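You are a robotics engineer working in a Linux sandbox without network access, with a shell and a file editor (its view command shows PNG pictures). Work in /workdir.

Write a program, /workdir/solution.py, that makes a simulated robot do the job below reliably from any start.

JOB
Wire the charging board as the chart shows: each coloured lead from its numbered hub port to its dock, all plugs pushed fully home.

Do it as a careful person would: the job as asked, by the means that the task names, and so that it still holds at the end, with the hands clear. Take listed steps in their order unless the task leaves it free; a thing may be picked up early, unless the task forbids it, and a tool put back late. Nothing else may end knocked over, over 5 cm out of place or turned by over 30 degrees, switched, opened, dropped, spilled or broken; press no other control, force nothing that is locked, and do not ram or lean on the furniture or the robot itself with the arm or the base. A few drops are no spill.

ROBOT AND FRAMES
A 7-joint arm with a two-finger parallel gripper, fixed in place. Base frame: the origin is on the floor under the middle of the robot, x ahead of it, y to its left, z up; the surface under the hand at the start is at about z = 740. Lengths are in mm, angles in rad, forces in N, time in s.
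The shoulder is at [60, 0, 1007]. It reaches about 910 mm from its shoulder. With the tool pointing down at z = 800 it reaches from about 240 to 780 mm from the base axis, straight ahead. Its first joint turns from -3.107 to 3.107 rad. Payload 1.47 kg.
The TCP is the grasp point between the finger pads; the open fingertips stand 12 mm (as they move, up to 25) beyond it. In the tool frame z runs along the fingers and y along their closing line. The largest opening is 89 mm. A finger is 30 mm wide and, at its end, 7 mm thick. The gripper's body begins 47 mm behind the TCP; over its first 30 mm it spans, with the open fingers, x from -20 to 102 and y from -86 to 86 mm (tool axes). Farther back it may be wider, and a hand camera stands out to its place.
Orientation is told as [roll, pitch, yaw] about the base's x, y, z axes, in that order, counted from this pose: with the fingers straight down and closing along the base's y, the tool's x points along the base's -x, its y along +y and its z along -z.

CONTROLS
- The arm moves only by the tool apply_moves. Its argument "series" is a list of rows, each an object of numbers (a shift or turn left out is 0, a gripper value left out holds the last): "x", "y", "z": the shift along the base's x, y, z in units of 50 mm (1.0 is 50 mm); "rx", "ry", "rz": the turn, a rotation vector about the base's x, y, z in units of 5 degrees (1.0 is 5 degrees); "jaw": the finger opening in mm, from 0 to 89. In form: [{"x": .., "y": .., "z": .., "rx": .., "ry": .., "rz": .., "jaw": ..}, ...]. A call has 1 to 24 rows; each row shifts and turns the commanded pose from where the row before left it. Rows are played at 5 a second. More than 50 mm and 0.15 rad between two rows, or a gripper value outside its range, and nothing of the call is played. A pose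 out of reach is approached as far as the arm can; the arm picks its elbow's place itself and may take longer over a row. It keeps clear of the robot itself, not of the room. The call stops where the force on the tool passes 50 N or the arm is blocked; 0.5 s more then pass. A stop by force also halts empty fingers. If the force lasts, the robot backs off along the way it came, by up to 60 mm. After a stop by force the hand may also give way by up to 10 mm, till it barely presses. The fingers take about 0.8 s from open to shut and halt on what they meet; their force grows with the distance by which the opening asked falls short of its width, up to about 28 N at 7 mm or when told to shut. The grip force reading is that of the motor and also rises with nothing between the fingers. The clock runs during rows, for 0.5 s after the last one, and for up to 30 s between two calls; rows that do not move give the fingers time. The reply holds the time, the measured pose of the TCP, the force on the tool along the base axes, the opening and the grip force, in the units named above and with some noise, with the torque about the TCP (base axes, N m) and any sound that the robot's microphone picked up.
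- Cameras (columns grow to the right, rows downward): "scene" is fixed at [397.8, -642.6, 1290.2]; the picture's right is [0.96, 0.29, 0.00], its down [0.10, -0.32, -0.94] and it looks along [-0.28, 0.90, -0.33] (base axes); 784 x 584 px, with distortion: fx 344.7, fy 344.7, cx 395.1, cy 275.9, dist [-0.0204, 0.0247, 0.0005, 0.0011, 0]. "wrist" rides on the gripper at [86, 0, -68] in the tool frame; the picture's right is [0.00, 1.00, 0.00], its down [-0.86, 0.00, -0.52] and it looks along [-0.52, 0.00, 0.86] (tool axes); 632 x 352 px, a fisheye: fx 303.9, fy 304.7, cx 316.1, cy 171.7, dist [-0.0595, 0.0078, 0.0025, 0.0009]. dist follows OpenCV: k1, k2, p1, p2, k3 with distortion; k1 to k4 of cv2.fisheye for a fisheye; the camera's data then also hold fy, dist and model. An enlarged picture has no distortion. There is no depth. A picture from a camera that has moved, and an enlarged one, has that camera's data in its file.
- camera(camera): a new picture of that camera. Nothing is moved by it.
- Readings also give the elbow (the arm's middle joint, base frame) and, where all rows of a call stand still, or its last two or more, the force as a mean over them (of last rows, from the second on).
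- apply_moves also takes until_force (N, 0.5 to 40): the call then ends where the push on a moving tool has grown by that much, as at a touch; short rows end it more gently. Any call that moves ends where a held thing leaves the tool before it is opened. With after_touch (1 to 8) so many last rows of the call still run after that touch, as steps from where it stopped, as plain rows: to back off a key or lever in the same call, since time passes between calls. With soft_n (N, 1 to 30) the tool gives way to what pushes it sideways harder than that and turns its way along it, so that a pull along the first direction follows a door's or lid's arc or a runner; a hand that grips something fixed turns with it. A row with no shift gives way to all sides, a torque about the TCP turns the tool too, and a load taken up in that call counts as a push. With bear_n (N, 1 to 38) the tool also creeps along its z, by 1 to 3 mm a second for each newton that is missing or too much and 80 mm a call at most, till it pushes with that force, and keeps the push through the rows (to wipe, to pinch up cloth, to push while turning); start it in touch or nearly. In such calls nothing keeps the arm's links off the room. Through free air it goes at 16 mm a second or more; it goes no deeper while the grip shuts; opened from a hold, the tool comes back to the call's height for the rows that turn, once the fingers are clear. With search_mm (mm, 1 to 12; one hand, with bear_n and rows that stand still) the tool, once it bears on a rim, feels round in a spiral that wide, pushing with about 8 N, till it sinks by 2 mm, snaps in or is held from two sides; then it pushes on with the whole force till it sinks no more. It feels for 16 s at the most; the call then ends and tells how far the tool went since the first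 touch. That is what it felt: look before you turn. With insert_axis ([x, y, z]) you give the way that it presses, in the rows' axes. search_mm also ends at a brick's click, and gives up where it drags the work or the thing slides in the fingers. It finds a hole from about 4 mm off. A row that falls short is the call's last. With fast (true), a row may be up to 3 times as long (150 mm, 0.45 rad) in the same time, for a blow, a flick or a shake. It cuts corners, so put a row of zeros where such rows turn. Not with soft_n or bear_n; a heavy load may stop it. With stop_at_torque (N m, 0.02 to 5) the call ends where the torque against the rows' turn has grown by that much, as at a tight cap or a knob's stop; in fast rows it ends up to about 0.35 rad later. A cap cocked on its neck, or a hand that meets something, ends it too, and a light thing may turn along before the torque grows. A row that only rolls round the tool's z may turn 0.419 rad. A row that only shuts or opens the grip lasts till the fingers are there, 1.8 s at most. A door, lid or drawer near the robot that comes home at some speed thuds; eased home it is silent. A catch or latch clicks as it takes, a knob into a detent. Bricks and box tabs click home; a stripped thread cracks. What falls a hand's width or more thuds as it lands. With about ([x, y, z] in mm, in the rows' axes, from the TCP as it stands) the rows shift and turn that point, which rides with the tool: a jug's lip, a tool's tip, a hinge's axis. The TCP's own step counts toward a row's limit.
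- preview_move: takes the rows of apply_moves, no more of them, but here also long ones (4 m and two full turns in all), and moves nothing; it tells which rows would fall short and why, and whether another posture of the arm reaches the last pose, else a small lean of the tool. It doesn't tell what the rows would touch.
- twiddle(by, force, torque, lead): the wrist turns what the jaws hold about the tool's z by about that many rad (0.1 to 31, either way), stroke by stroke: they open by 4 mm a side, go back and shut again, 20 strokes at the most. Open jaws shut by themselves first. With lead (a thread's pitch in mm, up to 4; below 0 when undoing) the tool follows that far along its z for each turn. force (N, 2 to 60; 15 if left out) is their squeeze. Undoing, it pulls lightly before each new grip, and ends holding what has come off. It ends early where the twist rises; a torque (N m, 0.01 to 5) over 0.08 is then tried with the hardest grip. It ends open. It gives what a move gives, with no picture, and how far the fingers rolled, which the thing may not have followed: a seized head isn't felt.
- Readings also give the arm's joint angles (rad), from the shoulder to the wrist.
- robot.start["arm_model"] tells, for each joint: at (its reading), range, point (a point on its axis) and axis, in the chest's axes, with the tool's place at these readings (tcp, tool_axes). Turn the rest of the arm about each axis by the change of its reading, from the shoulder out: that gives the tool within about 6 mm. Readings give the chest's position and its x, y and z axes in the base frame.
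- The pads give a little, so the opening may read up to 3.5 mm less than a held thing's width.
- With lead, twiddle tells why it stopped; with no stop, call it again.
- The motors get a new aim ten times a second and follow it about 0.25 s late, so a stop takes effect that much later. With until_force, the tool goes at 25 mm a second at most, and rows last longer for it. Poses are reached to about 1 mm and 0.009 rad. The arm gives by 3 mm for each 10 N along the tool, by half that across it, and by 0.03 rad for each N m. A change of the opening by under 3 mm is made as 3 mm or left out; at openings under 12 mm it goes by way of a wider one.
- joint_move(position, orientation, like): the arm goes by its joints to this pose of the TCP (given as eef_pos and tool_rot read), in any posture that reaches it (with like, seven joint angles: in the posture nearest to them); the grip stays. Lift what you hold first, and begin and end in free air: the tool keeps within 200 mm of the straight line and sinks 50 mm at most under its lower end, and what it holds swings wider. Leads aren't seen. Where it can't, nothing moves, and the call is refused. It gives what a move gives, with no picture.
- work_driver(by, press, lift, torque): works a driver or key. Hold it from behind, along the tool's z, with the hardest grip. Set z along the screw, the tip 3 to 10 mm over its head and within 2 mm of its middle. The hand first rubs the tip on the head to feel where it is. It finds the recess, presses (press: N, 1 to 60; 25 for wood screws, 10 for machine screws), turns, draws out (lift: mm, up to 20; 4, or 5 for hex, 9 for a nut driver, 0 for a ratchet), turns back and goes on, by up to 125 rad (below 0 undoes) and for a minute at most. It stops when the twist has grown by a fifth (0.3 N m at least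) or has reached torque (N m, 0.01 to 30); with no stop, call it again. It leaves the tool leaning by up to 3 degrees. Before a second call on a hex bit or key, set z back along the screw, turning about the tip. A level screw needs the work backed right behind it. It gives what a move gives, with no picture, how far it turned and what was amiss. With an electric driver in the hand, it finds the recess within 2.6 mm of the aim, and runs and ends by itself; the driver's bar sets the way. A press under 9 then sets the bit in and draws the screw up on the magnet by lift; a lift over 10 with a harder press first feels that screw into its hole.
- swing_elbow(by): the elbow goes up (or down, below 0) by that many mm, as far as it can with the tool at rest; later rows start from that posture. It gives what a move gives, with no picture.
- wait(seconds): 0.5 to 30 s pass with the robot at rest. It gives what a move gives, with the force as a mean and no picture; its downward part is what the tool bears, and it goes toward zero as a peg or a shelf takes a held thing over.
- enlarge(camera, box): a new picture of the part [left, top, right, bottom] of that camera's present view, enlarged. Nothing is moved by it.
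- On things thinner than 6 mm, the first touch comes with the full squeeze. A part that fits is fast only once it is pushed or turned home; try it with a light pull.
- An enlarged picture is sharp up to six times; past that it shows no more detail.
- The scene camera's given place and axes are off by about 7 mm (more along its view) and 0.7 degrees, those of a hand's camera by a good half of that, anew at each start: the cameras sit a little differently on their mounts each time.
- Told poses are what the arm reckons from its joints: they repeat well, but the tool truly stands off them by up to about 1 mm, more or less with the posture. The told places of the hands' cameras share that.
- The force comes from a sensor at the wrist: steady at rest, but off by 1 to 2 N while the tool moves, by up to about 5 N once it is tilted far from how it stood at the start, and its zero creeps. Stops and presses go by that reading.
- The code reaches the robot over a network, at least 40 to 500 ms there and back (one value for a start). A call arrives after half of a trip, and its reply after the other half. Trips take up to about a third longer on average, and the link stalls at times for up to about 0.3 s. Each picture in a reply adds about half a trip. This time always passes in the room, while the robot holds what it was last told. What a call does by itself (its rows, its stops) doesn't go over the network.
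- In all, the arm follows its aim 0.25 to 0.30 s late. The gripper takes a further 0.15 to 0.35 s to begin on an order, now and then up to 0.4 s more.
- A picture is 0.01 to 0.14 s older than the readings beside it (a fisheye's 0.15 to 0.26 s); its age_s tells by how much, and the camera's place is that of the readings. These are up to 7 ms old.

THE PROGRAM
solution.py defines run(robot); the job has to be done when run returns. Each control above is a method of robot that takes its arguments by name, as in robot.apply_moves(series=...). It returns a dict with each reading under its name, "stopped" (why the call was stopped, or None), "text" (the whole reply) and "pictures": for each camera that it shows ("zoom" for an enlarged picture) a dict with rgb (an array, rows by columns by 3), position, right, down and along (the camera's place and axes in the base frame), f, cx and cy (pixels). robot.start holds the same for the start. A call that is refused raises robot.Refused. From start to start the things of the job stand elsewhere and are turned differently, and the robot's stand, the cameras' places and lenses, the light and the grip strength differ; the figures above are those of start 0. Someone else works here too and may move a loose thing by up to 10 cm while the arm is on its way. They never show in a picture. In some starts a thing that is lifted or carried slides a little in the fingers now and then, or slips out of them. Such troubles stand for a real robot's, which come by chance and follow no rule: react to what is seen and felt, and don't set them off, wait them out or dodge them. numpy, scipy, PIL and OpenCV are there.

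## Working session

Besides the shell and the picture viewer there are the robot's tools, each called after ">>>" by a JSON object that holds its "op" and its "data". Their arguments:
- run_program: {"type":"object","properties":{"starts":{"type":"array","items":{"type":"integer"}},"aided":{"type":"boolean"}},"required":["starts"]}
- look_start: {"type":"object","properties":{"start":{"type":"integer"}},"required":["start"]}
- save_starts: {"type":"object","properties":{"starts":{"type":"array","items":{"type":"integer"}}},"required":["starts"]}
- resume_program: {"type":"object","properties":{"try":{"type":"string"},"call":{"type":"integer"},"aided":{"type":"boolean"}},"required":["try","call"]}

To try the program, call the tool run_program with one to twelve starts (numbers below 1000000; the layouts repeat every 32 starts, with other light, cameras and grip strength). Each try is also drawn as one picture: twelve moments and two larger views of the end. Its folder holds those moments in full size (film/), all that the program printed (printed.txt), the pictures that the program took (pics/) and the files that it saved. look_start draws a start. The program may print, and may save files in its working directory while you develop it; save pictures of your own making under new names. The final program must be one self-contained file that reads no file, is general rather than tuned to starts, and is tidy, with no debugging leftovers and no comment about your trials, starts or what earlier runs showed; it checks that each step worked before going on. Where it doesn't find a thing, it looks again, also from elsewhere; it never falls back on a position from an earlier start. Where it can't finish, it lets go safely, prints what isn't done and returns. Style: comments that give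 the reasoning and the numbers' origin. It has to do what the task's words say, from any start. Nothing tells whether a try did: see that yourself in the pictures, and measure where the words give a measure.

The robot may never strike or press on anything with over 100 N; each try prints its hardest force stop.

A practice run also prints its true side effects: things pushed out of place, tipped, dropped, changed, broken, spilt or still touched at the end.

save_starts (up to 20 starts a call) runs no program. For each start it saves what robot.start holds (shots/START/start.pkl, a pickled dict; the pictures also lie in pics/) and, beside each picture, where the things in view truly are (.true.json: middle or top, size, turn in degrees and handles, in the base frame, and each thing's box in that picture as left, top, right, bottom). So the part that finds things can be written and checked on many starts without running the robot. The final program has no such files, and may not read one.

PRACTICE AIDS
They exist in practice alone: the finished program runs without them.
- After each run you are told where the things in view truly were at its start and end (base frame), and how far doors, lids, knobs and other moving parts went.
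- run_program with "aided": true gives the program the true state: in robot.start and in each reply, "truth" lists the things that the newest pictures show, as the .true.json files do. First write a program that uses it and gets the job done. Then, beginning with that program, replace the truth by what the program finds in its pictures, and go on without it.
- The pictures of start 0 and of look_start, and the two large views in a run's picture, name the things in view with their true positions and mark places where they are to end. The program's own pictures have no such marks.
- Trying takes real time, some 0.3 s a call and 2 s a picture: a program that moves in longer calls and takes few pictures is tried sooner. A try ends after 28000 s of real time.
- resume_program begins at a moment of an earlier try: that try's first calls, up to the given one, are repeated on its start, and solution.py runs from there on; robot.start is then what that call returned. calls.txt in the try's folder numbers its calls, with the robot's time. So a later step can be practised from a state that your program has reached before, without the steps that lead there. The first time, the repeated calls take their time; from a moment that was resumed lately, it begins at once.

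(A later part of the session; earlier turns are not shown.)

```bash
cd /workdir/dev; cat src/70_job.py; cat hooks.py build.sh
```

```text
TILT = 0.1
IN_HAND = np.array([3.0, 3.0, 2.0, 0.005, 0.15, 0.005])
IN_SOCKET = np.array([3.0, 2.0, 0.3, 0.02, 0.02, 0.02])


class Job:
    def __init__(self, hand, board, wiring):
        self.hand, self.board = hand, board
        self.dice = np.random.default_rng(0)
        self.ends = []
        for port, (colour, dock) in wiring.items():
            small = USB_C if abs(DOCKS[dock]) < 200 else BARREL
            pair = End(colour, USB_A, PORTS[port], f"port {port}"), End(colour, small, DOCKS[dock], dock)
            pair[0].other, pair[1].other = pair[::-1]
            self.ends += pair
        self.pulls = dict.fromkeys(self.ends, 0)

    def work(self):
        for _ in range(40):
            try:
                if all(end.home for end in self.ends):
                    return
                survey = self.survey()
                end = self.choose(survey)
                blocked = [e for e in (end, end.other) if not e.home and not survey.can_grip(e)]
                dev_survey(self, survey, end, blocked) #DEV
                if blocked and (end in blocked or self.pulls[blocked[0]] < 2):
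                    self.pulls[blocked[0]] += 1
                    self.pull(*survey.plan_pull(blocked[0], self.dice))
                else:
                    self.connect(end, survey.plugs[end])
            except Trouble as trouble:
                print(trouble)
                log('TROUBLE', trouble) #DEV
                self.let_go()

    def survey(self):
        hand, board = self.hand, self.board
        self.back_off()
        stations = sorted(Survey.STATIONS, reverse=bool(board.local(hand.pos)[0] > 0))
        views = {}
        for u in stations:
            hand.move(board.point(u, -180, TABLE + 340), board.yaw + np.pi, -0.31, jaw=89, settle=2)
            views[u] = hand.zoom(board.point(u, -150, TABLE), 230)
        return Survey([views[u] for u in Survey.STATIONS], board, self.ends)

    def back_off(self):
        """Straight up from among the leads, then away from the things on the board."""
        hand = self.hand
        u, n, z = self.board.local(hand.pos)
        if z < TABLE + 95:
            hand.move(at_height(hand.pos, TABLE + 95), step=12, settle=0)
        if n > -130:
            hand.move(self.board.point(u, -140, max(z, TABLE + 130)), settle=0)

    def socket_yaw(self, end, near):
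        slack = 0.45 if end.kind is USB_A else 0.25
        return self.hand.unwound(self.board.socket(end.u), self.board.yaw, slack, near)

    def pick_yaw(self, end, plug):
        return self.hand.unwound(plug.middle, plug.yaw, 0.15, self.socket_yaw(end, self.board.yaw - np.pi))

    def choose(self, survey):
        """The end to plug in next."""
        def cost(end):
            low, high = sorted((end.u, end.other.u))
            depth = 45 + np.sqrt(CABLE_LENGTH ** 2 - (high - low) ** 2) / 2
            loop = np.array([[low, -45], [high, -45], [(low + high) / 2, -depth]])
            others = [self.board.local(p.middle)[:2] for e, p in survey.plugs.items() if e.colour != end.colour]
            covered = np.clip((60 - hull_distance(np.reshape(others, (-1, 2)), loop)) / 40, 0, 1).sum()
            blocked = sum(not e.home and not survey.can_grip(e) for e in (end, end.other))
            lead = covered + 0.7 * blocked - (high - low) / 500 - 10 * end.other.home
            if end not in survey.plugs:
                return lead + 5, True, 0
            plug = survey.plugs[end]
            yaw = self.pick_yaw(end, plug)
            return round(lead, 3), abs(self.socket_yaw(end, yaw) - yaw) > np.pi, -self.board.local(plug.middle)[1]

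        return min((end for end in self.ends if not end.home), key=cost)

    def tcp_at(self, grasp, tilt):
        """The TCP's place when the fingertips touch the table."""
        return grasp.point + UP * 15 * abs(np.sin(tilt)) + attitude(grasp.yaw, tilt)[:, 2] * FINGERTIP

    def hover(self, grasp, yaw, tilt):
        hand = self.hand
        above = self.tcp_at(grasp, tilt)
        u, n, _ = self.board.local(above)
        hand.move(self.board.point(u, min(n, -130), TABLE + 170), yaw, tilt, slack=0.3, jaw=grasp.opening, settle=0)
        if not hand.move(above + 70 * UP, yaw, tilt, step=25, slack=0.5, settle=2):
            raise Trouble("the arm does not get over the lead")

    def close_on(self, grasp, tilt):
        """Feel for the table and shut the fingers just above it."""
        hand = self.hand
        low = self.tcp_at(grasp, tilt)
        hand.move(low + 50 * UP, grasp.yaw, tilt, slack=0.5, settle=0)
        if hand.move(low + 6 * UP, grasp.yaw, tilt, step=5, slack=0.5, until_force=2.5):
            hand.move(low - 4 * UP, grasp.yaw, tilt, step=1.5, slack=0.5, until_force=2.5)
        height = hand.pos[2] - low[2]
        log('  touch', f'{height:.1f}', (hand.pos - low) @ hand.axes) #DEV
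        if height > 2.2:
            raise Trouble(f"the fingers met something {height:.0f} mm above the table")
        hand.shift(UP, settle=1)
        hand.set_jaw(0, 5)

    def guarded(self, pos, yaw=None, tilt=None, step=20):
        """Move with a lead in hand; stop before a snag could draw a seated plug."""
        if not self.hand.move(pos, yaw, tilt, step=step, slack=0.5, until_force=4):
            log('  stop', self.board.local(self.hand.pos), self.hand.force, self.hand.reply['stopped']) #DEV
            raise Trouble(f"the move with the lead ended early: {self.hand.reply['stopped']}")

    def let_go(self):
        """Lay down what the fingers hold, away from the board, and open them."""
        hand, board = self.hand, self.board
        if 1.5 < hand.width < 20 and hand.reply["finger_force"] > 5:
            u, n, z = board.local(hand.pos)
            if z > TABLE + FINGERTIP + 8:
                hand.move(board.point(u, min(n, -110), z), step=10, slack=0.5, until_force=15)
                hand.move(at_height(hand.pos, TABLE + FINGERTIP - 2), step=5, slack=0.5, until_force=2.5)
            hand.set_jaw(hand.width + 9)
        elif hand.width < 12:
            hand.set_jaw(14)
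        self.back_off()

    def pull(self, grasp, place):
        hand = self.hand
        log('pull', self.board.local(grasp.point), f'{np.degrees(wrap(grasp.yaw - self.board.yaw)):.0f} {grasp.opening:.0f}', self.board.local(place)) #DEV
        self.hover(grasp, hand.unwound(grasp.point, grasp.yaw), 0.0)
        dump('p', hand.zoom(grasp.point, 45), self.board) #DEV
        self.close_on(grasp, 0.0)
        log('  pinch', hand.width, hand.reply['finger_force']) #DEV
        if hand.width < 1.5:
            raise Trouble("the pinch missed the lead")
        self.guarded(hand.pos + 18 * UP)
        self.guarded(place + (FINGERTIP + 25) * UP)
        self.let_go()

    def pick(self, end, plug):
        """Grip a plug by its body; returns its pose in the hand."""
        hand = self.hand
        self.hover(grasp_of(plug), self.pick_yaw(end, plug), TILT)
        view = hand.zoom(plug.middle, 40)
        dump('h', view, self.board) #DEV
        before = plug #DEV
        plug = lying(end.colour, [end.kind, end.other.kind], plug.front, plug.yaw, view)
        log('  hover', plug.kind.name, f'{plug.support:.2f}', self.board.local(plug.middle), plug.middle - before.middle, np.degrees([plug.rise, plug.roll])) #DEV
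        if plug.support < 0.6 or plug.kind is not end.kind:
            raise Trouble(f"the plug of the {end} is not where it was seen")
        self.close_on(grasp_of(plug), TILT)
        log('  grip', hand.width, hand.reply['finger_force']) #DEV
        if abs(hand.width - end.kind.width) > 0.8:
            raise Trouble(f"the grip on the plug of the {end} reads {hand.width} mm")
        held = plug.seen_from(hand.pos, hand.axes)
        return Plug(end.colour, end.kind, held.front * [1, 0, 1], attitude(0, held.rise))

    def connect(self, end, plug):
        hand, board = self.hand, self.board
        log('connect', end) #DEV
        held = self.pick(end, plug)
        yaw = self.socket_yaw(end, hand.yaw)
        log('  turn', f'{np.degrees(yaw - hand.yaw):.0f}') #DEV
        socket = board.socket(end.u)
        u, n, z = board.local(hand.pos)
        self.guarded(hand.pos + 20 * UP)
        self.guarded(board.point(u, min(n, -100), z + 60))
        self.guarded(self.place_for(held, socket - 70 * board.n + 25 * UP), yaw, -held.rise)
        self.guarded(self.place_for(held, socket - 25 * board.n + 25 * UP))
        self.guarded(self.place_for(held, socket - 16 * board.n))
        for offset in ((0, 0), (0, 0), (0, 1), (0, -1), (1, 0), (-1, 0)):
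            held, target = self.sight(end, held)
            target = self.feel_face(held, target) + offset[0] * board.u + offset[1] * UP
            if self.push_home(end, held, target):
                break
            self.hand.shift(-10 * board.n, 3, settle=1)
        else:
            raise Trouble(f"the plug of the {end} does not go in")
        hand.set_jaw(end.kind.width + 9)
        hand.move(hand.pos + 30 * UP, step=8, slack=0.5, settle=2)
        view = hand.zoom(socket - 20 * board.n, 35)
        dump('e', view, board) #DEV
        seen = end.seated(board).fitted(view, IN_SOCKET)
        log('  seated', f'{seen.support:.2f}', board.local(seen.front) - [end.u, 0, SOCKET_Z], np.degrees([wrap(seen.yaw - board.yaw), seen.rise]), dev_truth(self, end)) #DEV
        end.home = True

    def place_for(self, held, tip):
        """The TCP's place that puts the held plug's tip there, square to the board."""
        return tip - attitude(self.board.yaw, -held.rise) @ held.tip

    def set_tip(self, held, tip, **options):
        return self.hand.move(self.place_for(held, tip), self.board.yaw, -held.rise, slack=1.0, **options)

    def sight(self, end, held):
        """From one picture: how the plug sits in the hand, and where its socket is."""
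        hand, board = self.hand, self.board
        socket = board.socket(end.u)
        for _ in range(3):
            self.set_tip(held, socket - 10 * board.n, step=5, settle=2, until_force=4)
            view = hand.zoom(socket - 25 * board.n, 30)
            dump('s', view, board) #DEV
            plug = held.placed(hand.pos, hand.axes).fitted(view, IN_HAND, gripped=True)
            before, held = held, plug.seen_from(hand.pos, hand.axes)
            seen = find_socket(view, board, end.u, 4)
            log('  sight', f'{plug.support:.2f}', held.tip, held.tip - before.tip, f'{np.degrees(plug.rise):.1f}', None if seen is None else board.local(seen) - [end.u, 0, SOCKET_Z], hand.width, hand.reply['joint angles'][6], hand.reply['elbow'][2]) #DEV
            if plug.support < 0.5 or not 0.02 < -held.rise < 0.35 or held.front[0] < 17:
                raise Trouble(f"the plug of the {end} has slid in the fingers")
            if seen is not None and np.linalg.norm(plug.tip + 10 * board.n - seen) < 2.5:
                self.ray = (seen - view.centre) / ((seen - view.centre) @ board.n)
                return held, seen
        raise Trouble(f"the socket for the {end} is not to be seen")

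    def touch(self, held, target):
        """Bring the tip up to the face at target and press lightly; returns the force at rest before."""
        hand, board = self.hand, self.board
        self.set_tip(held, target - 6 * board.n, step=4)
        self.set_tip(held, target - 4 * board.n, settle=3)
        zero = hand.force
        hand.shift(11 * board.n, 22, until_force=2.5)
        return zero

    def depth(self, held, target):
        """The tip's place from target, along the board's axes."""
        tip = held.placed(self.hand.pos, self.hand.axes).tip
        return self.board.local(tip) - self.board.local(target)

    def feel_face(self, held, target):
        hand, board = self.hand, self.board
        zero = self.touch(held, target + 8 * UP)
        hand.shift(1.5 * board.n, settle=2)
        deeper = self.depth(held, target)[1]
        log('  face', self.depth(held, target), (hand.force - zero) @ board.n) #DEV
        hand.shift(-6 * board.n, 2)
        if (hand.reply and deeper > 5):
            raise Trouble("the tip did not meet the face where it should")
        return target + deeper * self.ray

    def push_home(self, end, held, target):
        hand, board = self.hand, self.board
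        axes = np.array([board.u, board.n, UP])
        self.set_tip(held, target - 5 * board.n, step=4)
        self.set_tip(held, target - 3 * board.n)
        self.set_tip(held, target - 1.5 * board.n, settle=3)
        zero, hand.heard = hand.force, ""
        trace = [self.depth(held, target)] #DEV
        for _ in range(24):
            side, push, lift = axes @ (hand.force - zero) * [1, -1, 1]
            depth = self.depth(held, target)[1]
            trace.append(f"{depth:.1f}/{push:.0f}" + '*' * ('snap' in hand.heard)) #DEV
            if "snap" in hand.heard and push > 15 or push > 38 or push > 14 and depth < 1.0 or depth > end.kind.tip + 3:
                break
            hand.shift(np.array([0.3 * side, 2.2 if push > 2 else 1.2, 0.3 * lift + 0.4 * (push > 2)]) @ axes, settle=1)
        for _ in range(4):
            side, push, lift = axes @ (hand.force - zero)
            if max(abs(side), abs(push), abs(lift)) < 2:
                break
            hand.shift(np.array([0.3 * side, 0.45 * push + 0.17 * lift, 0.3 * lift + 0.17 * push]) @ axes, 2, settle=1)
        log('  push', *trace, 'end', self.depth(held, target), axes @ (hand.force - zero)) #DEV
        return "snap" in hand.heard and "pop" not in hand.heard


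def run(robot):
    hand = Hand(robot)
    board = locate_board(hand)
    log('mount', hand.mount[:3], hand.mount[3:] * 100, board.origin, np.degrees(board.yaw)) #DEV
    wiring = {1: ("blue", "face brush"), 2: ("orange", "toothbrush"), 3: ("green", "flosser"), 4: ("red", "lash curler")}
    job = Job(hand, board, wiring)
    job.work()
    job.back_off()
    dev_end(job) #DEV


import pickle, time
np.set_printoptions(precision=1,suppress=True,linewidth=250)
LOG=open('log.txt','w'); ROUND=[0]; SEEN={}
def log(*a): print(*a,file=LOG,flush=True)
def pack(v): return dict(pictures={'x':v.picture},centre=v.centre,axes=v.axes,tool=v.tool)
def dump(name,v,board):
    name=f'{ROUND[0]:02d}{name}'; SEEN[name]=SEEN.get(name,-1)+1
    pickle.dump(dict(pack(v),board=(*board.origin[:2],board.yaw),white=HAND[0].white,pos=HAND[0].pos,hand=HAND[0].axes),open(f'{name}{SEEN[name]}.pkl','wb'))
HAND=[None]
_init=Hand.__init__
def _i(self,robot): HAND[0]=self; _init(self,robot)
Hand.__init__=_i
def dev_truth(job,end):
    T=[t for t in job.hand.reply.get('truth',[]) if t['name']==end.colour+' plug' and (t['size'][0]>15)==(end.kind is USB_A)]
    return job.board.local(T[0]['centre']) if T else ''
def dev_survey(job,survey,end,blocked):
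    ROUND[0]+=1
    for v in survey.views: dump('v',v,job.board)
    pickle.dump([e.home for e in job.ends],open(f'{ROUND[0]:02d}home.pk','wb'))
    log(f'--- {ROUND[0]} t={job.hand.reply["clock"]:.0f} edge {survey.edge} next: {end}; blocked',[str(b) for b in blocked])
    log('   ',' '.join(f"{e.colour[0]}{'AB'[e.kind is not USB_A]}:"+('?' if e not in survey.plugs else '{:.0f},{:.0f},{:.0f}'.format(*job.board.local(survey.plugs[e].middle)[:2],np.degrees(wrap(survey.plugs[e].yaw-job.board.yaw)))+f'({survey.plugs[e].support:.2f}'+'S'*int(abs(survey.plugs[e].roll)>.8)+')') for e in job.ends if not e.home))
def dev_end(job):
    print('rounds',ROUND[0],'pulls',sum(job.pulls.values()),'left',[str(e) for e in job.ends if not e.home])
    s=job.survey(); dev_survey(job,s,None,[])

_move=Hand.move
def _m(self,pos,yaw=None,tilt=None,**k):
    q0=np.round(self.reply['joint angles'],2).tolist(); ok=_move(self,pos,yaw,tilt,**k)
    if not ok and not ('until_force' in k and 'force' in (self.reply['stopped'] or '')):
        log('  SHORT',self.pos-pos,None if yaw is None else round(self.yaw-yaw,2),q0,np.round(self.reply['joint angles'],2).tolist(),self.reply['elbow'][2],self.reply['stopped'])
    return ok
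Hand.move=_m
_run=run
def run(robot):
    global locate_board
    if RESUME:
        d=pickle.load(open(RESUME[0]+f'/{RESUME[1]:02d}v0.pkl','rb')); homes=pickle.load(open(RESUME[0]+f'/{RESUME[1]:02d}home.pk','rb'))
        st=pickle.load(open(f'/workdir/shots/{RESUME[2]}/start.pkl','rb'))
        def _j(self,robot):
            HAND[0]=self
            class R: start=st
            _init(self,R); self.robot=robot; self.read(robot.start); self.white=d['white']
            p=d['pictures']['x']; told=np.array([p[k] for k in('right','down','along')])
            self.mount=np.r_[(d['centre']-p['position'])@d['tool'],Rotation.from_matrix(d['axes'].T@told).as_rotvec()@d['tool']]
        Hand.__init__=_j; locate_board=lambda hand: Board(*d['board']); ROUND[0]=RESUME[1]-1
        _w=Job.work
        def w(self):
            for e,h in zip(self.ends,homes): e.home=h
            _w(self)
        Job.work=w
    _run(robot)
_sv=Job.survey
def _s(self):
    if ROUND[0]>=STOP: raise SystemExit
    log(f'@ {self.hand.reply["clock"]:.1f}'); return _sv(self)
Job.survey=_s
# usage: build.sh [RUNDIR ROUND [STOP]]
cd /workdir; cat dev/src/*.py dev/hooks.py > solution.py
if [ -n "$1" ]; then echo "RESUME=('/workdir/runs/$1',$2,${1##*start}); STOP=${3:-99}" >> solution.py
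 t=$(grep -B1 "^--- $2 " runs/$1/log.txt | head -1 | cut -c3-); grep " $t s" runs/$1/calls.txt
else echo "RESUME=None; STOP=99" >> solution.py; fi
python3 -m py_compile solution.py
```

```bash
cd /workdir; ls runs; cat runs/014_start0/log.txt | cut -c1-260; tail -30 runs/014_start13/log.txt | cut -c1-260
```

```text
002_start1
004_start0
005_start20
006_start2
007_start2
008_start0
008_start4
008_start9
009_start0
010_start0
011_start0
012_start0
013_start0
013_start11
013_start13
013_start5
014_start0
014_start13
015_start13
mount [ 2.9  2.5 -3.7] [-0.4 -0.4  0. ] [471.9 391.7   0. ] 41.88435233254912
--- 1 t=53 edge -279.0 next: blue lead to port 1; blocked []
    bA:150,-227,102(0.90) bB:166,-173,109(0.96) oA:13,-189,-70(0.94) oB:-7,-133,-70(0.99) gA:-203,-194,-72(0.91) gB:-220,-136,-73(0.98) rA:94,-78,66(0.94) rB:96,-15,65(0.97)
connect blue lead to port 1
  hover USB-A 0.96 [ 148.7 -228.3  744.7] [-1.4  0.3 -0.7] [-0. -0.]
  touch -0.1 [-0.6  0.4 -0. ]
  grip 17.1 27.8
  turn -102
  sight 0.90 [ 31.4   0.2 -26.2] [ 0.8  0.2 -0.2] 0.5 [-0.  0.  0.] 17.1 2.923 1244.1
  face [-0.3  1.4  7.5] -3.3994176577851225
  push [-0.3 -1.3  0. ] -1.3/-0 -0.4/-0 0.4/1 0.8/3 2.1/5 2.5/8 3.4/10 4.7/13 4.7/16 7.7/13* 8.7/15* end [-0.2  8.8  0.3] [-0.3 -0.7 -0.2]
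  seated 0.96 [-0.1  0.5  0.2] [0.2 0.8] [-60.3 -14.3 780. ]
--- 2 t=142 edge -278.0 next: blue lead to face brush; blocked ['blue lead to face brush']
    bB:104,-86,28(0.92) oA:13,-189,-71(0.86) oB:-8,-132,-70(0.78) gA:-203,-194,-73(0.87) gB:-220,-137,-73(0.95) rA:68,-26,41(0.90) rB:100,-18,36(0.93)
pull [108.4 -94.9 740. ] 28 23 [  70. -150.  740.]
  touch 0.1 [0.9 0.  0.1]
  pinch 13.2 27.4
  stop [107.9 -94.6 784.1] [ 0.  -0.2 -0.1] stopped in row 2: the force on the tool changed by as much as was asked; the commanded pose now lies on the row's line, as far along as the tool got
TROUBLE the move with the lead ended early: stopped in row 2: the force on the tool changed by as much as was asked; the commanded pose now lies on the row's line, as far along as the tool got
--- 3 t=184 edge -278.0 next: blue lead to face brush; blocked ['blue lead to face brush']
    bB:94,-97,26(0.94) oA:13,-189,-69(0.93) oB:-7,-133,-70(0.97) gA:-228,-138,-74(0.98S) gB:-201,-191,-67(0.68) rA:85,-27,17(0.77) rB:100,-19,29(0.76)
pull [ 105.2 -119.9  740. ] 11 32 [ 220. -135.  740.]
TROUBLE the arm does not get over the lead
--- 4 t=196 edge -279.0 next: blue lead to face brush; blocked ['blue lead to face brush']
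    bB:94,-97,26(0.92) oA:13,-189,-70(0.97) oB:-7,-133,-70(0.97) gA:-210,-196,96(0.92S) gB:-220,-136,-73(0.80) rA:85,-27,18(0.76) rB:100,-19,29(0.77)
pull [ 105.1 -120.   740. ] 10 32 [ 220. -135.  740.]
  touch -0.2 [ 0.3 -0.4 -0.2]
  pinch 13.2 27.7
--- 5 t=242 edge -279.0 next: blue lead to face brush; blocked []
    bB:228,-116,-27(0.97) oA:12,-190,-70(0.77) oB:-7,-133,-70(0.80) gA:-203,-194,-72(0.90) gB:-220,-137,-73(0.96) rA:85,-30,6(0.89) rB:102,-19,26(0.90)
connect blue lead to face brush
  hover USB-C 0.96 [ 229.3 -115.   744.7] [ 1.2 -0.4 -0.8] [-3.2  1.1]
  touch -0.1 [ 0.1 -0.1 -0.1]
  grip 13.2 27.9
  turn 27
  sight 0.53 [ 27.5   0.  -25.5] [0.4 0.  1.1] 4.2 [-0.1  0.   0.4] 12.9 -2.428 1243.0
  face [0.6 0.7 6.7] -2.989374820061938
  push [-0.  -1.6 -0.3] -1.6/-0 -1.3/5 -0.3/3 1.3/7 2.2/9 2.3/12 3.5/14 6.2/11* 6.2/17* end [ 0.2  6.3 -0.5] [-1.9 -0.4  0.6]
  seated 0.95 [ 0.1  0.5 -0.5] [ 1.9 -1.3] [-169.3  -16.   781. ]
--- 6 t=334 edge -278.0 next: red lead to port 4; blocked ['red lead to port 4', 'red lead to lash curler']
    oA:8,-180,-59(0.90) oB:-10,-127,-63(0.83) gA:-203,-194,-72(0.93) gB:-220,-137,-73(0.96) rA:78,-28,-34(0.98) rB:97,-39,-20(0.96)
pull [ 58.6 -56.  740. ] -37 14 [ 130. -150.  740.]
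  touch 0.1 [-0.2  0.2  0.1]
  pinch 6.7 27.4
--- 7 t=378 edge -279.0 next: red lead to port 4; blocked []
    oA:11,-185,-66(0.87) oB:-10,-123,-59(0.97) gA:-203,-194,-73(0.90) gB:-220,-136,-73(0.94) rA:156,-136,-77(0.93) rB:96,-45,-23(0.98)
connect red lead to port 4
  hover USB-A 0.96 [ 158.3 -136.2  745.4] [ 1.5 -1.7  0.5] [-2.3 -0.3]
  touch -0.2 [-0.3  0.4 -0.1]
  grip 16.8 27.8
  turn 78
  sight 0.89 [ 31.2   0.2 -26.3] [ 0.8  0.2 -0.3] 0.1 [ 0. -0.  0.] 17.1 -2.892 1252.1
  face [0.6 1.3 7.7] -3.116180309897367
  push [-0.1 -2.  -0.2] -2.0/-0 -0.2/0 0.3/2 1.5/4 1.5/5 2.4/9 3.5/11 3.9/14 5.0/15 5.0/18 8.6/14* 8.7/21* end [-0.1  8.7  0.4] [0.1 0.  0.9]
  seated 0.68 [-0.2  0.6  0.4] [0.2 0.9] [ 59.4 -14.2 780. ]
--- 8 t=464 edge -278.0 next: red lead to lash curler; blocked ['red lead to lash curler']
    oA:10,-183,-64(0.89) oB:-11,-123,-59(0.98) gA:-203,-193,-72(0.92) gB:-220,-136,-73(0.96) rB:96,-45,-23(0.98)
pull [ 82.7 -76.4 740. ] -6 23 [ 130. -135.  740.]
  touch 0.0 [0.5 0.2 0. ]
  pinch 6.7 27.4
--- 9 t=508 edge -278.0 next: red lead to lash curler; blocked []
    oA:11,-183,-64(0.96) oB:-10,-123,-60(0.98) gA:-203,-194,-72(0.91) gB:-220,-136,-73(0.98) rB:145,-106,-37(0.99)
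connect red lead to lash curler
  hover USB-C 0.96 [ 145.2 -106.1  745.1] [ 0.3 -0.4  0. ] [-0.1  0. ]
  touch 0.0 [-0.2  0.7  0. ]
  grip 12.9 28.2
  turn -324
  sight 0.53 [ 26.9   0.5 -24. ] [-0.2  0.5  1.5] 5.2 [0.  0.  0.2] 13.2 2.972 1249.1
TROUBLE the plug of the red lead to lash curler has slid in the fingers
--- 10 t=571 edge -278.0 next: red lead to lash curler; blocked []
    oA:11,-183,-64(0.91) oB:-11,-123,-60(0.97) gA:-202,-194,-72(0.91) gB:-220,-136,-73(0.96) rB:154,-105,29(0.98)
connect red lead to lash curler
  hover USB-C 0.96 [ 154.  -103.9  745. ] [ 0.6  0.3 -0.2] [-3.1  2.3]
  touch 0.1 [ 1.2 -0.6  0. ]
  grip 13.2 27.6
  turn -29
  sight 0.56 [ 26.   -0.2 -25.3] [-0.7 -0.2  1.1] 4.1 [-0.1 -0.  -0.2] 12.9 2.99 1251.9
  face [0.7 0.4 7.6] -3.1667575903175744
  push [ 0.  -0.8  1.1] -0.8/-0 -0.4/1 -0.2/2 1.1/4 2.2/7 3.0/9 3.3/11 3.4/15 5.7/14* 5.8/18* end [0.8 5.9 0.7] [ 2.   0.5 -0.8]
  seated 0.78 [ 0.1  0.5 -0.5] [-1.  -1.3] [169.2 -16.  781. ]
--- 11 t=650 edge -278.0 next: green lead to port 3; blocked []
    oA:11,-183,-64(0.73) oB:-10,-123,-60(0.82) gA:-203,-194,-73(0.88) gB:-220,-136,-73(0.95)
connect green lead to port 3
  hover USB-A 0.96 [-200.8 -193.4  744.1] [ 1.6 -1.6 -0.7] [-0.3  0.2]
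  touch -0.2 [-0.5 -0.1 -0.1]
  grip 16.8 27.6
  turn 73
  sight 0.90 [ 31.7   0.2 -26.6] [1.9 0.2 0.3] 1.3 [ 0.1 -0.   0.1] 17.1 -2.878 1256.0
  face [0.3 2.3 7.9] -2.8953796035008974
  push [-0.2 -1.4  0.8] -1.4/-0 -0.4/-0 0.7/1 1.4/4 2.0/5 2.9/7 3.9/11 4.8/13 8.1/9* 8.9/12* 8.9/16* end [-0.   9.   0.4] [0.4 0.4 0. ]
  seated 0.81 [0.2 2.3 0.3] [-0.3  0.7] [ 20.4 -14.2 780. ]
--- 12 t=739 edge -278.0 next: green lead to flosser; blocked []
    oA:-16,-126,128(0.86S) oB:2,-187,99(0.49) gB:-229,-122,17(0.95)
connect green lead to flosser
  hover barrel 0.95 [-228.3 -121.5  745.2] [ 0.9  0.3 -0.6] [-0.9  0.3]
  touch 0.1 [ 0.3 -0.3  0.1]
  grip 11.5 27.8
  turn -376
  sight 0.82 [ 31.9   0.  -25.8] [0.9 0.  0.6] 2.0 [0.1 0.  0.2] 11.5 1.977 1142.8
  face [1.  2.6 7.7] -3.1302574725995074
  push [ 0.7 -2.1  0.8] -2.1/-0 -0.2/-0 0.7/1 1.2/3 2.1/5 3.6/7 4.2/9 4.8/12 5.4/14 9.1/10* 9.4/15* end [-0.1  9.5  0.4] [ 1.5 -0.7 -0.4]
  seated 0.91 [-0.6  0.8 -0.2] [-0.1 -0.5] [300.1 -13.8 780. ]
--- 13 t=842 edge -278.0 next: orange lead to toothbrush; blocked ['orange lead to toothbrush', 'orange lead to port 2']
    oA:11,-183,-64(0.70) oB:-10,-123,-60(0.68)
pull [ -96.5 -131.3  740. ] -122 14 [-260. -240.  740.]
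  touch 0.2 [0.6 0.3 0.2]
  pinch 2.8 27.9
--- 14 t=884 edge -278.0 next: orange lead to port 2; blocked ['orange lead to toothbrush']
    oA:-115,-210,-52(0.93) oB:-174,-238,99(0.61)
TROUBLE the orange lead to toothbrush has no free place to take hold of
--- 15 t=893 edge -278.0 next: orange lead to port 2; blocked ['orange lead to toothbrush']
    oA:-115,-210,-52(0.95) oB:?
connect orange lead to port 2
  hover USB-A 0.96 [-114.5 -210.   745.4] [ 0.7 -0.6  0.5] [0.2 0.3]
  touch 0.0 [0.2 0.2 0. ]
  grip 16.8 28.2
  turn 52
  sight 0.90 [ 30.3   0.3 -25.6] [ 0.2  0.3 -0.4] 0.1 [ 0.   0.  -0.1] 17.1 -2.936 1260.0
  face [0.1 0.3 7.3] -3.7164754512952918
  push [-0.  -2.  -0.2] -2.0/-0 -0.9/-0 0.6/1 1.1/2 1.9/5 3.1/8 3.6/10 4.8/10 4.8/15 8.2/12* 8.8/15* end [0.  8.8 0. ] [ 0.1 -0.7 -0.7]
  seated 0.81 [-0.   0.2  0.3] [0.1 0.3] [-19.9 -14.3 780. ]
--- 16 t=977 edge -279.0 next: orange lead to toothbrush; blocked ['orange lead to toothbrush']
    oB:-12,-200,-85(0.97)
pull [ -46.2 -202.7  740. ] -93 14 [-155. -225.  740.]
  touch 0.0 [-0.2  0.3 -0. ]
  pinch 6.4 26.8
--- 17 t=1016 edge -278.0 next: orange lead to toothbrush; blocked []
    oB:-137,-249,-143(0.99)
connect orange lead to toothbrush
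  hover barrel 0.94 [-136.4 -250.3  746.3] [-0.2 -1.4  0.2] [ 0.4 -0.8]
  touch 0.2 [-0.5  0.2  0.3]
  grip 11.5 27.8
  turn 143
  sight 0.80 [ 31.8  -0.  -25.4] [ 0.2 -0.  -0.7] 0.2 [ 0.2  0.  -0.2] 11.5 -2.25 1203.0
  face [-0.3  1.   7.3] -3.007624878920972
  push [-0.3 -1.5  0.4] -1.5/-0 -0.7/-0 0.6/1 1.3/3 1.9/6 3.2/8 3.8/10 4.5/12 4.9/14 5.4/17 7.3/15 9.5/16* end [-0.3  9.1  0.5] [-2.8  0.6 -1.4]
  seated 0.95 [0.2 0.4 0. ] [0.2 0. ] [-299.6  -14.6  780. ]
--- 18 t=1103 edge -278.0 next: None; blocked []
    
--- 34 t=808 edge -276.0 next: blue lead to face brush; blocked []
    bB:71,-113,-32(0.96) oA:-265,-196,-57(0.86) oB:-260,-105,-59(0.95) gA:-31,-205,-77(0.95) gB:-45,-147,-76(0.98) rA:123,-83,111(0.89) rB:100,-28,111(0.89)
connect blue lead to face brush
TROUBLE the arm does not get over the lead
--- 35 t=826 edge -276.0 next: blue lead to face brush; blocked []
    bB:71,-113,-32(0.96) oA:-265,-196,-57(0.86) oB:-260,-105,-59(0.94) gA:-31,-205,-77(0.95) gB:-45,-147,-76(0.98) rA:123,-83,111(0.89) rB:100,-28,111(0.90)
connect blue lead to face brush
TROUBLE the arm does not get over the lead
--- 36 t=844 edge -276.0 next: blue lead to face brush; blocked []
    bB:71,-113,-32(0.96) oA:-265,-196,-57(0.86) oB:-260,-105,-59(0.94) gA:-31,-205,-77(0.95) gB:-45,-147,-76(0.98) rA:123,-83,111(0.89) rB:100,-28,111(0.90)
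connect blue lead to face brush
TROUBLE the arm does not get over the lead
--- 37 t=863 edge -276.0 next: blue lead to face brush; blocked []
    bB:71,-113,-32(0.96) oA:-265,-196,-57(0.86) oB:-260,-105,-59(0.94) gA:-31,-205,-77(0.96) gB:-45,-147,-76(0.98) rA:123,-83,111(0.90) rB:100,-28,111(0.90)
connect blue lead to face brush
TROUBLE the arm does not get over the lead
--- 38 t=881 edge -276.0 next: blue lead to face brush; blocked []
    bB:71,-113,-32(0.97) oA:-265,-196,-57(0.86) oB:-260,-105,-59(0.95) gA:-31,-205,-77(0.94) gB:-45,-147,-76(0.98) rA:122,-84,111(0.89) rB:100,-28,111(0.90)
connect blue lead to face brush
TROUBLE the arm does not get over the lead
--- 39 t=900 edge -276.0 next: blue lead to face brush; blocked []
    bB:71,-113,-32(0.97) oA:-265,-196,-57(0.86) oB:-260,-105,-59(0.94) gA:-31,-205,-77(0.96) gB:-45,-147,-76(0.97) rA:123,-83,111(0.90) rB:100,-28,111(0.90)
connect blue lead to face brush
TROUBLE the arm does not get over the lead
--- 40 t=917 edge -276.0 next: blue lead to face brush; blocked []
    bB:71,-113,-32(0.97) oA:-265,-196,-57(0.86) oB:-260,-105,-59(0.95) gA:-31,-205,-77(0.95) gB:-45,-147,-76(0.98) rA:122,-83,111(0.89) rB:100,-28,111(0.89)
connect blue lead to face brush
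TROUBLE the arm does not get over the lead
--- 41 t=935 edge -276.0 next: None; blocked []
    bB:71,-113,-32(0.97) oA:-265,-196,-57(0.86) oB:-260,-105,-59(0.94) gA:-31,-205,-77(0.95) gB:-45,-147,-76(0.98) rA:123,-83,111(0.89) rB:100,-28,110(0.90)
```

```bash
cd /workdir; sed -n 125,156p runs/014_start13/calls.txt | cut -c1-220; cat dev/kin.py; nproc; free -g
```

```text
125 288.8 s apply_moves
126 289.9 s apply_moves
127 291.3 s apply_moves
128 292.4 s apply_moves
129 293.4 s apply_moves
130 294.4 s apply_moves
131 295.5 s apply_moves
132 296.5 s apply_moves
133 297.6 s apply_moves
134 298.6 s apply_moves
135 299.7 s apply_moves
136 300.7 s apply_moves
137 301.8 s apply_moves
138 303.0 s apply_moves
139 304.2 s apply_moves
140 306.1 s apply_moves
141 307.9 s apply_moves
142 308.1 s enlarge
143 309.1 s apply_moves
144 310.7 s apply_moves
145 314.6 s apply_moves
146 315.4 s apply_moves
147 315.5 s enlarge
148 316.4 s apply_moves
149 316.6 s enlarge
150 317.5 s apply_moves
151 317.6 s enlarge
152 322.9 s apply_moves
153 323.7 s apply_moves
154 324.5 s apply_moves
155 325.4 s apply_moves
156 326.2 s apply_moves
import numpy as np,pickle,json
from scipy.spatial.transform import Rotation as Rot
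from scipy.optimize import least_squares
exec(open('dev/base.py').read())
st=pickle.load(open('shots/0/start.pkl','rb')); M=st['arm_model']
at=np.array(M['at']); pts=np.array(M['point'])+[0,0,1007]; ax=np.array(M['axis']); ax/=np.linalg.norm(ax,axis=1)[:,None]
rng=np.array(M['range'])
def fk(q):
    R=np.eye(3); t=np.zeros(3); P=[]
    for i in range(7):
        P.append(R@pts[i]+t)
        Ri=Rot.from_rotvec(ax[i]*(q[i]-at[i])).as_matrix()
        t=t+R@(pts[i]-Ri@pts[i]); R=R@Ri
    return R@(np.array(M['tcp'])+[0,0,1007])+t, R@np.array(M['tool_axes']).T, np.array(P)
def ik(p,R,q0,lim=True,w3=1):
    def res(q):
        a,B,P=fk(q)
        return np.r_[(a-p),300*Rot.from_matrix(B@R.T).as_rotvec(),w3*q[2]*.3]
    lo=rng[:,0]+.03; hi=rng[:,1]-.03
    if not lim: lo[6]=-9; hi[6]=9
    r=least_squares(res,np.clip(q0,lo+1e-3,hi-1e-3),bounds=(lo,hi))
    return r.x,np.abs(r.fun[:6]).max()
def boards():
    off={'travel toothbrush':-300,'face brush':-170,'lash curler':170,'water flosser':300}; B={}
    for s in range(32):
        for cam in('scene','wrist'):
            for t in json.load(open(f'shots/{s}/pics/000_{cam}.true.json'))['things']:
                if t['name'] in off:
                    y=np.radians(t['yaw']); u=np.array([np.cos(y),np.sin(y),0])
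                    B[s]=(np.array(t['centre'])*[1,1,0]-u*off[t['name']],u,np.array([-u[1],u[0],0]),y+np.pi/2)
    return B
if __name__=='__main__':
    np.set_printoptions(precision=2,suppress=True,linewidth=200)
    for s,(c,u,n,yaw) in boards().items():
        out=[]
        for o,t in((-300,.2),(-170,.2),(-60,0),(60,0),(170,.2),(300,.2)):
            p=c+u*o-n*70+Z*798; az=np.arctan2(p[1],p[0]-60)
            q,e=ik(p,toolR(yaw,t),np.array([az,.3,0,2,0,1,az-np.pi-yaw]),False)
            out.append(q[6])
        q,e=ik(p,toolR(yaw,t),q,True)
        print(s,c[:2].round(),round(np.degrees(yaw)),np.array(out),'flosser on - branch',q,fk(q)[2][3].round(),round(e,1))
2
               total        used        free      shared  buff/cache   available
Mem:               3           0           3           0           0           3
Swap:              0           0           0
```

```bash
cd /workdir; cat dev/show.py; ls runs/014_start0/*s?.pkl; S=0.7 C=3 python3 dev/show.py runs/014_start0 '05s0.pkl' '09s0.pkl' '10s0.pkl' '12s0.pkl' '17s0.pkl' '11s0.pkl'
```

```text
import sys,glob,pickle,cv2,numpy as np,os
d=sys.argv[1] if os.path.isdir(sys.argv[1]) else sorted(glob.glob('runs/*_start*'))[-1]
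names=[a for a in sys.argv[1:] if not os.path.isdir(a)]
S=int(os.environ.get('S',500)); C=int(os.environ.get('C',3)); ims=[]
for nm in names:
  for f in sorted(glob.glob(f'{d}/{nm}.pkl')):
    p=list(pickle.load(open(f,'rb'))['pictures'].values())[0]; im=p['rgb'][:,:,::-1]
    if p['down'][2]>0: im=im[::-1,::-1]
    k=S/max(im.shape[:2]); im=cv2.resize(im,None,fx=k,fy=k,interpolation=cv2.INTER_AREA); t=np.zeros((S,S,3),np.uint8); t[:im.shape[0],:im.shape[1]]=im[:S,:S]
    cv2.putText(t,os.path.basename(f)[:-4],(5,20),0,.6,(0,255,255),2); ims.append(t)
while len(ims)%C: ims.append(ims[0]*0)
cv2.imwrite('dev/v.jpg',np.vstack([np.hstack(ims[i:i+C]) for i in range(0,len(ims),C)]))
runs/014_start0/01s0.pkl
runs/014_start0/05s0.pkl
runs/014_start0/07s0.pkl
runs/014_start0/09s0.pkl
runs/014_start0/10s0.pkl
runs/014_start0/11s0.pkl
runs/014_start0/12s0.pkl
runs/014_start0/15s0.pkl
runs/014_start0/17s0.pklTraceback (most recent call last):
  File "/workdir/dev/show.py", line 4, in <module>
    S=int(os.environ.get('S',500)); C=int(os.environ.get('C',3)); ims=[]
ValueError: invalid literal for int() with base 10: '0.7'
```

View /workdir/dev/v.jpg

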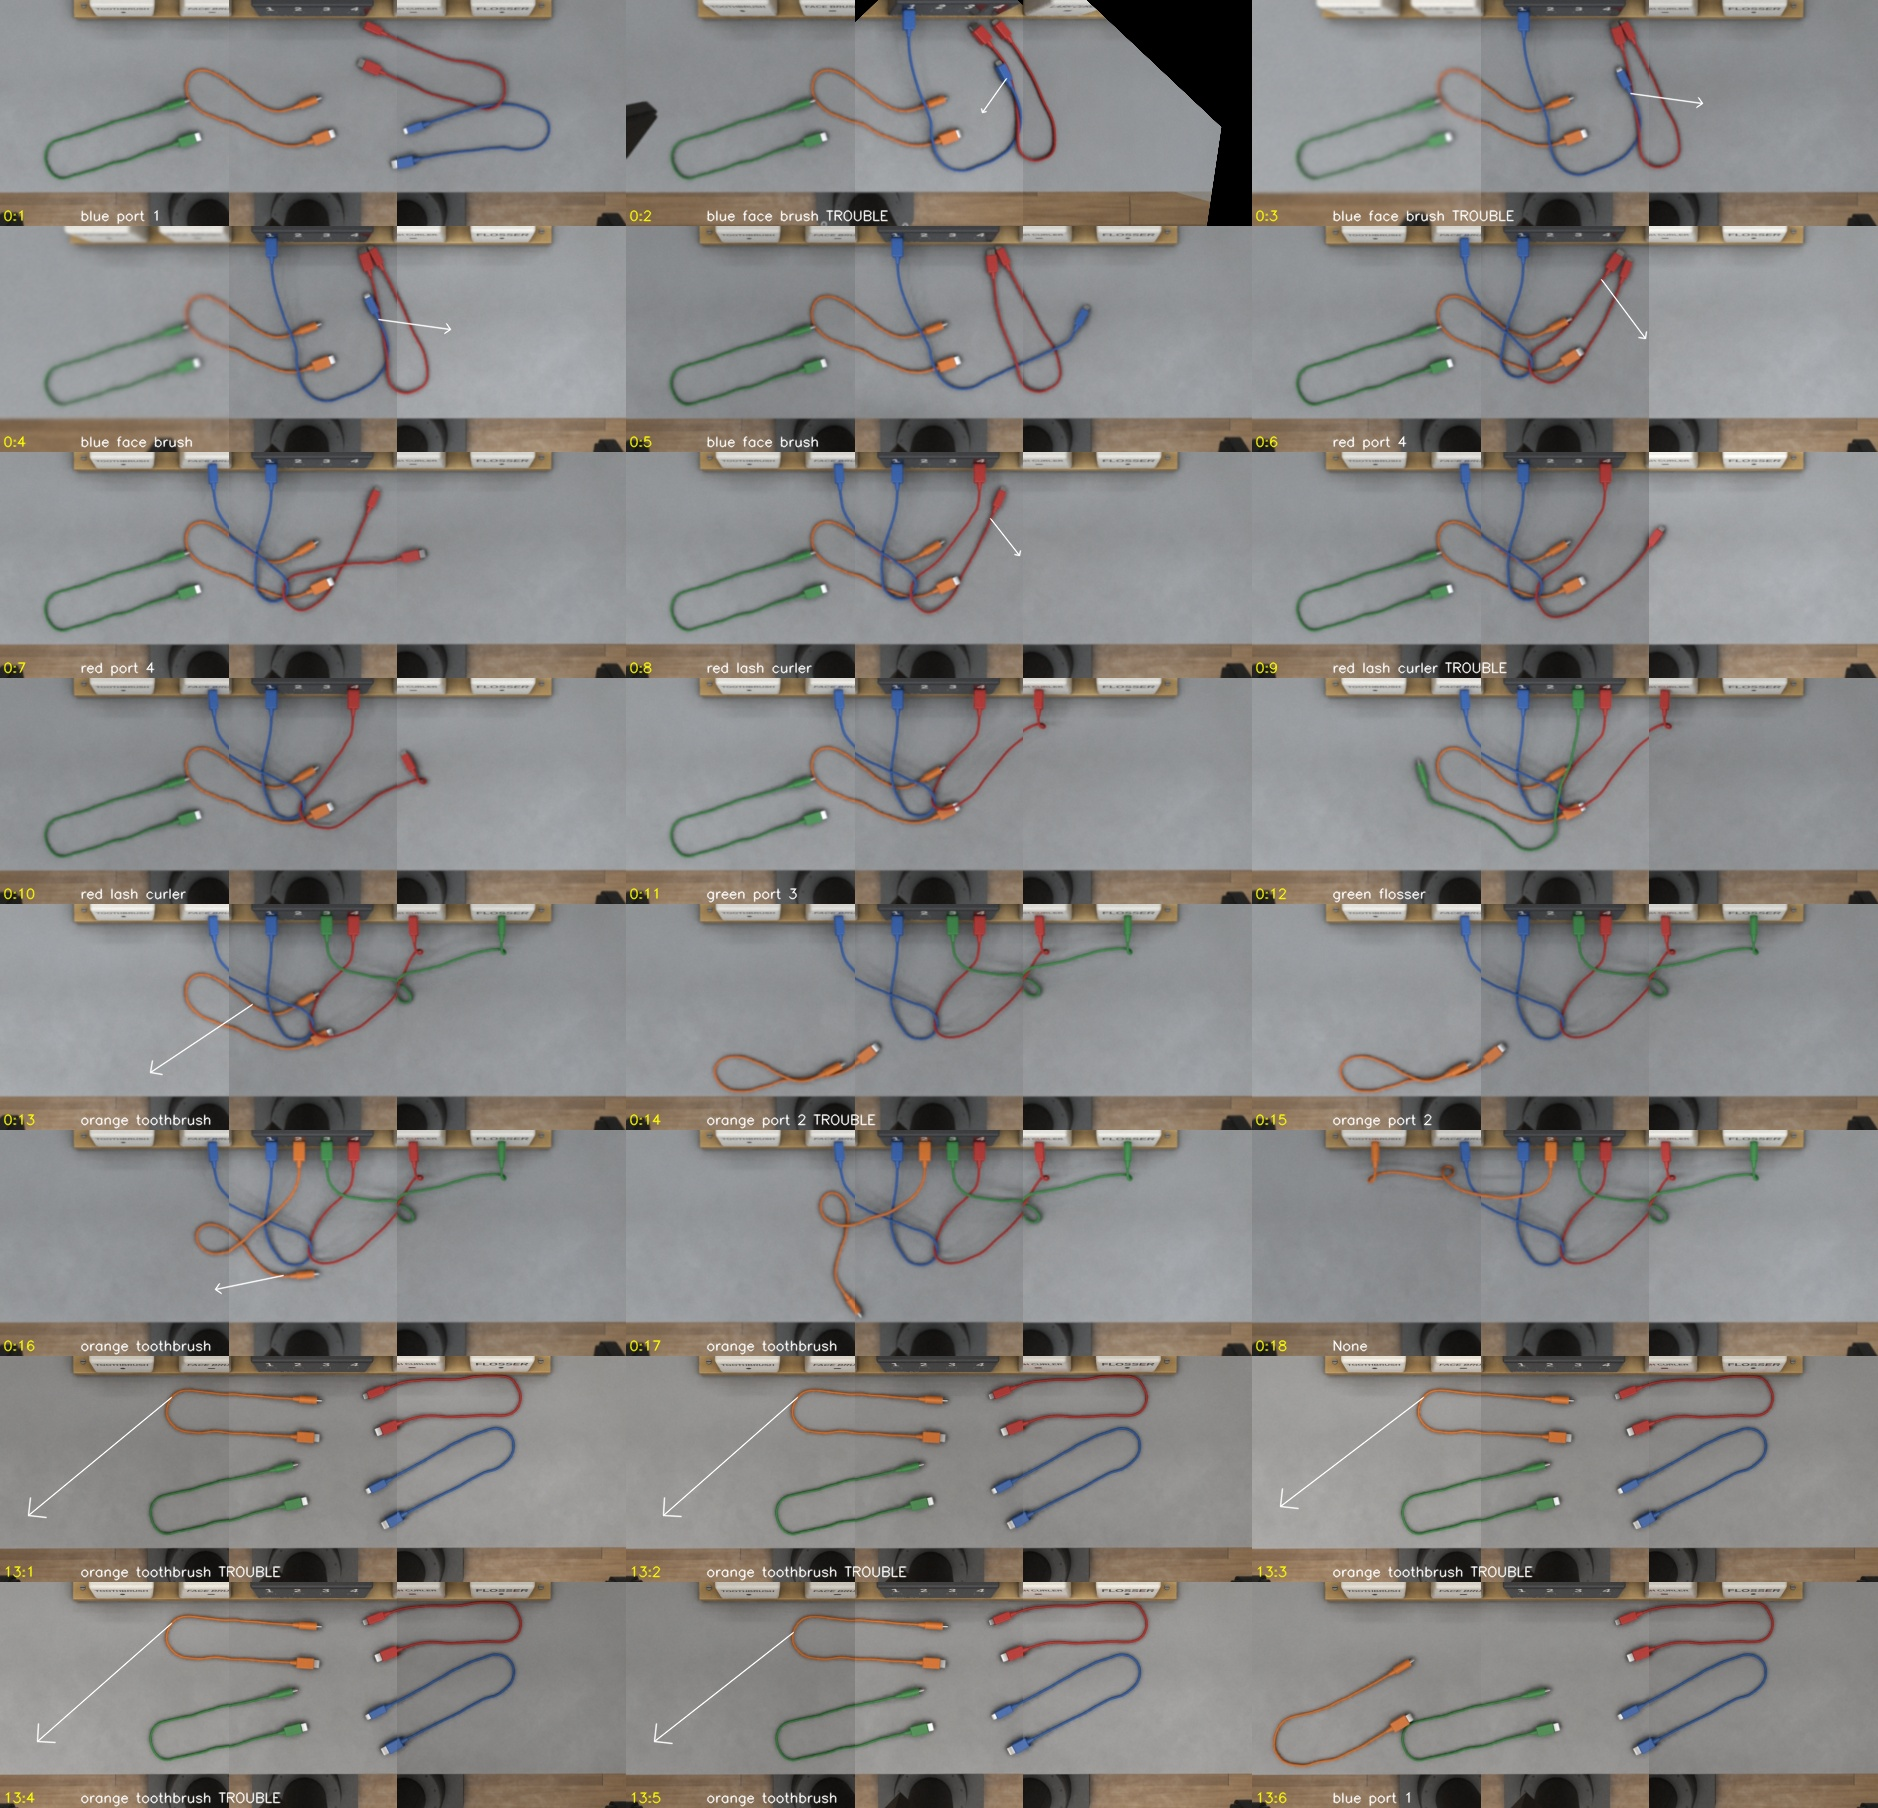

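```bash
cd /workdir; S=560 C=3 python3 dev/show.py runs/014_start0 05s0 09s0 10s0 12s0 17s0 11s0
```

```text
(no output)
```

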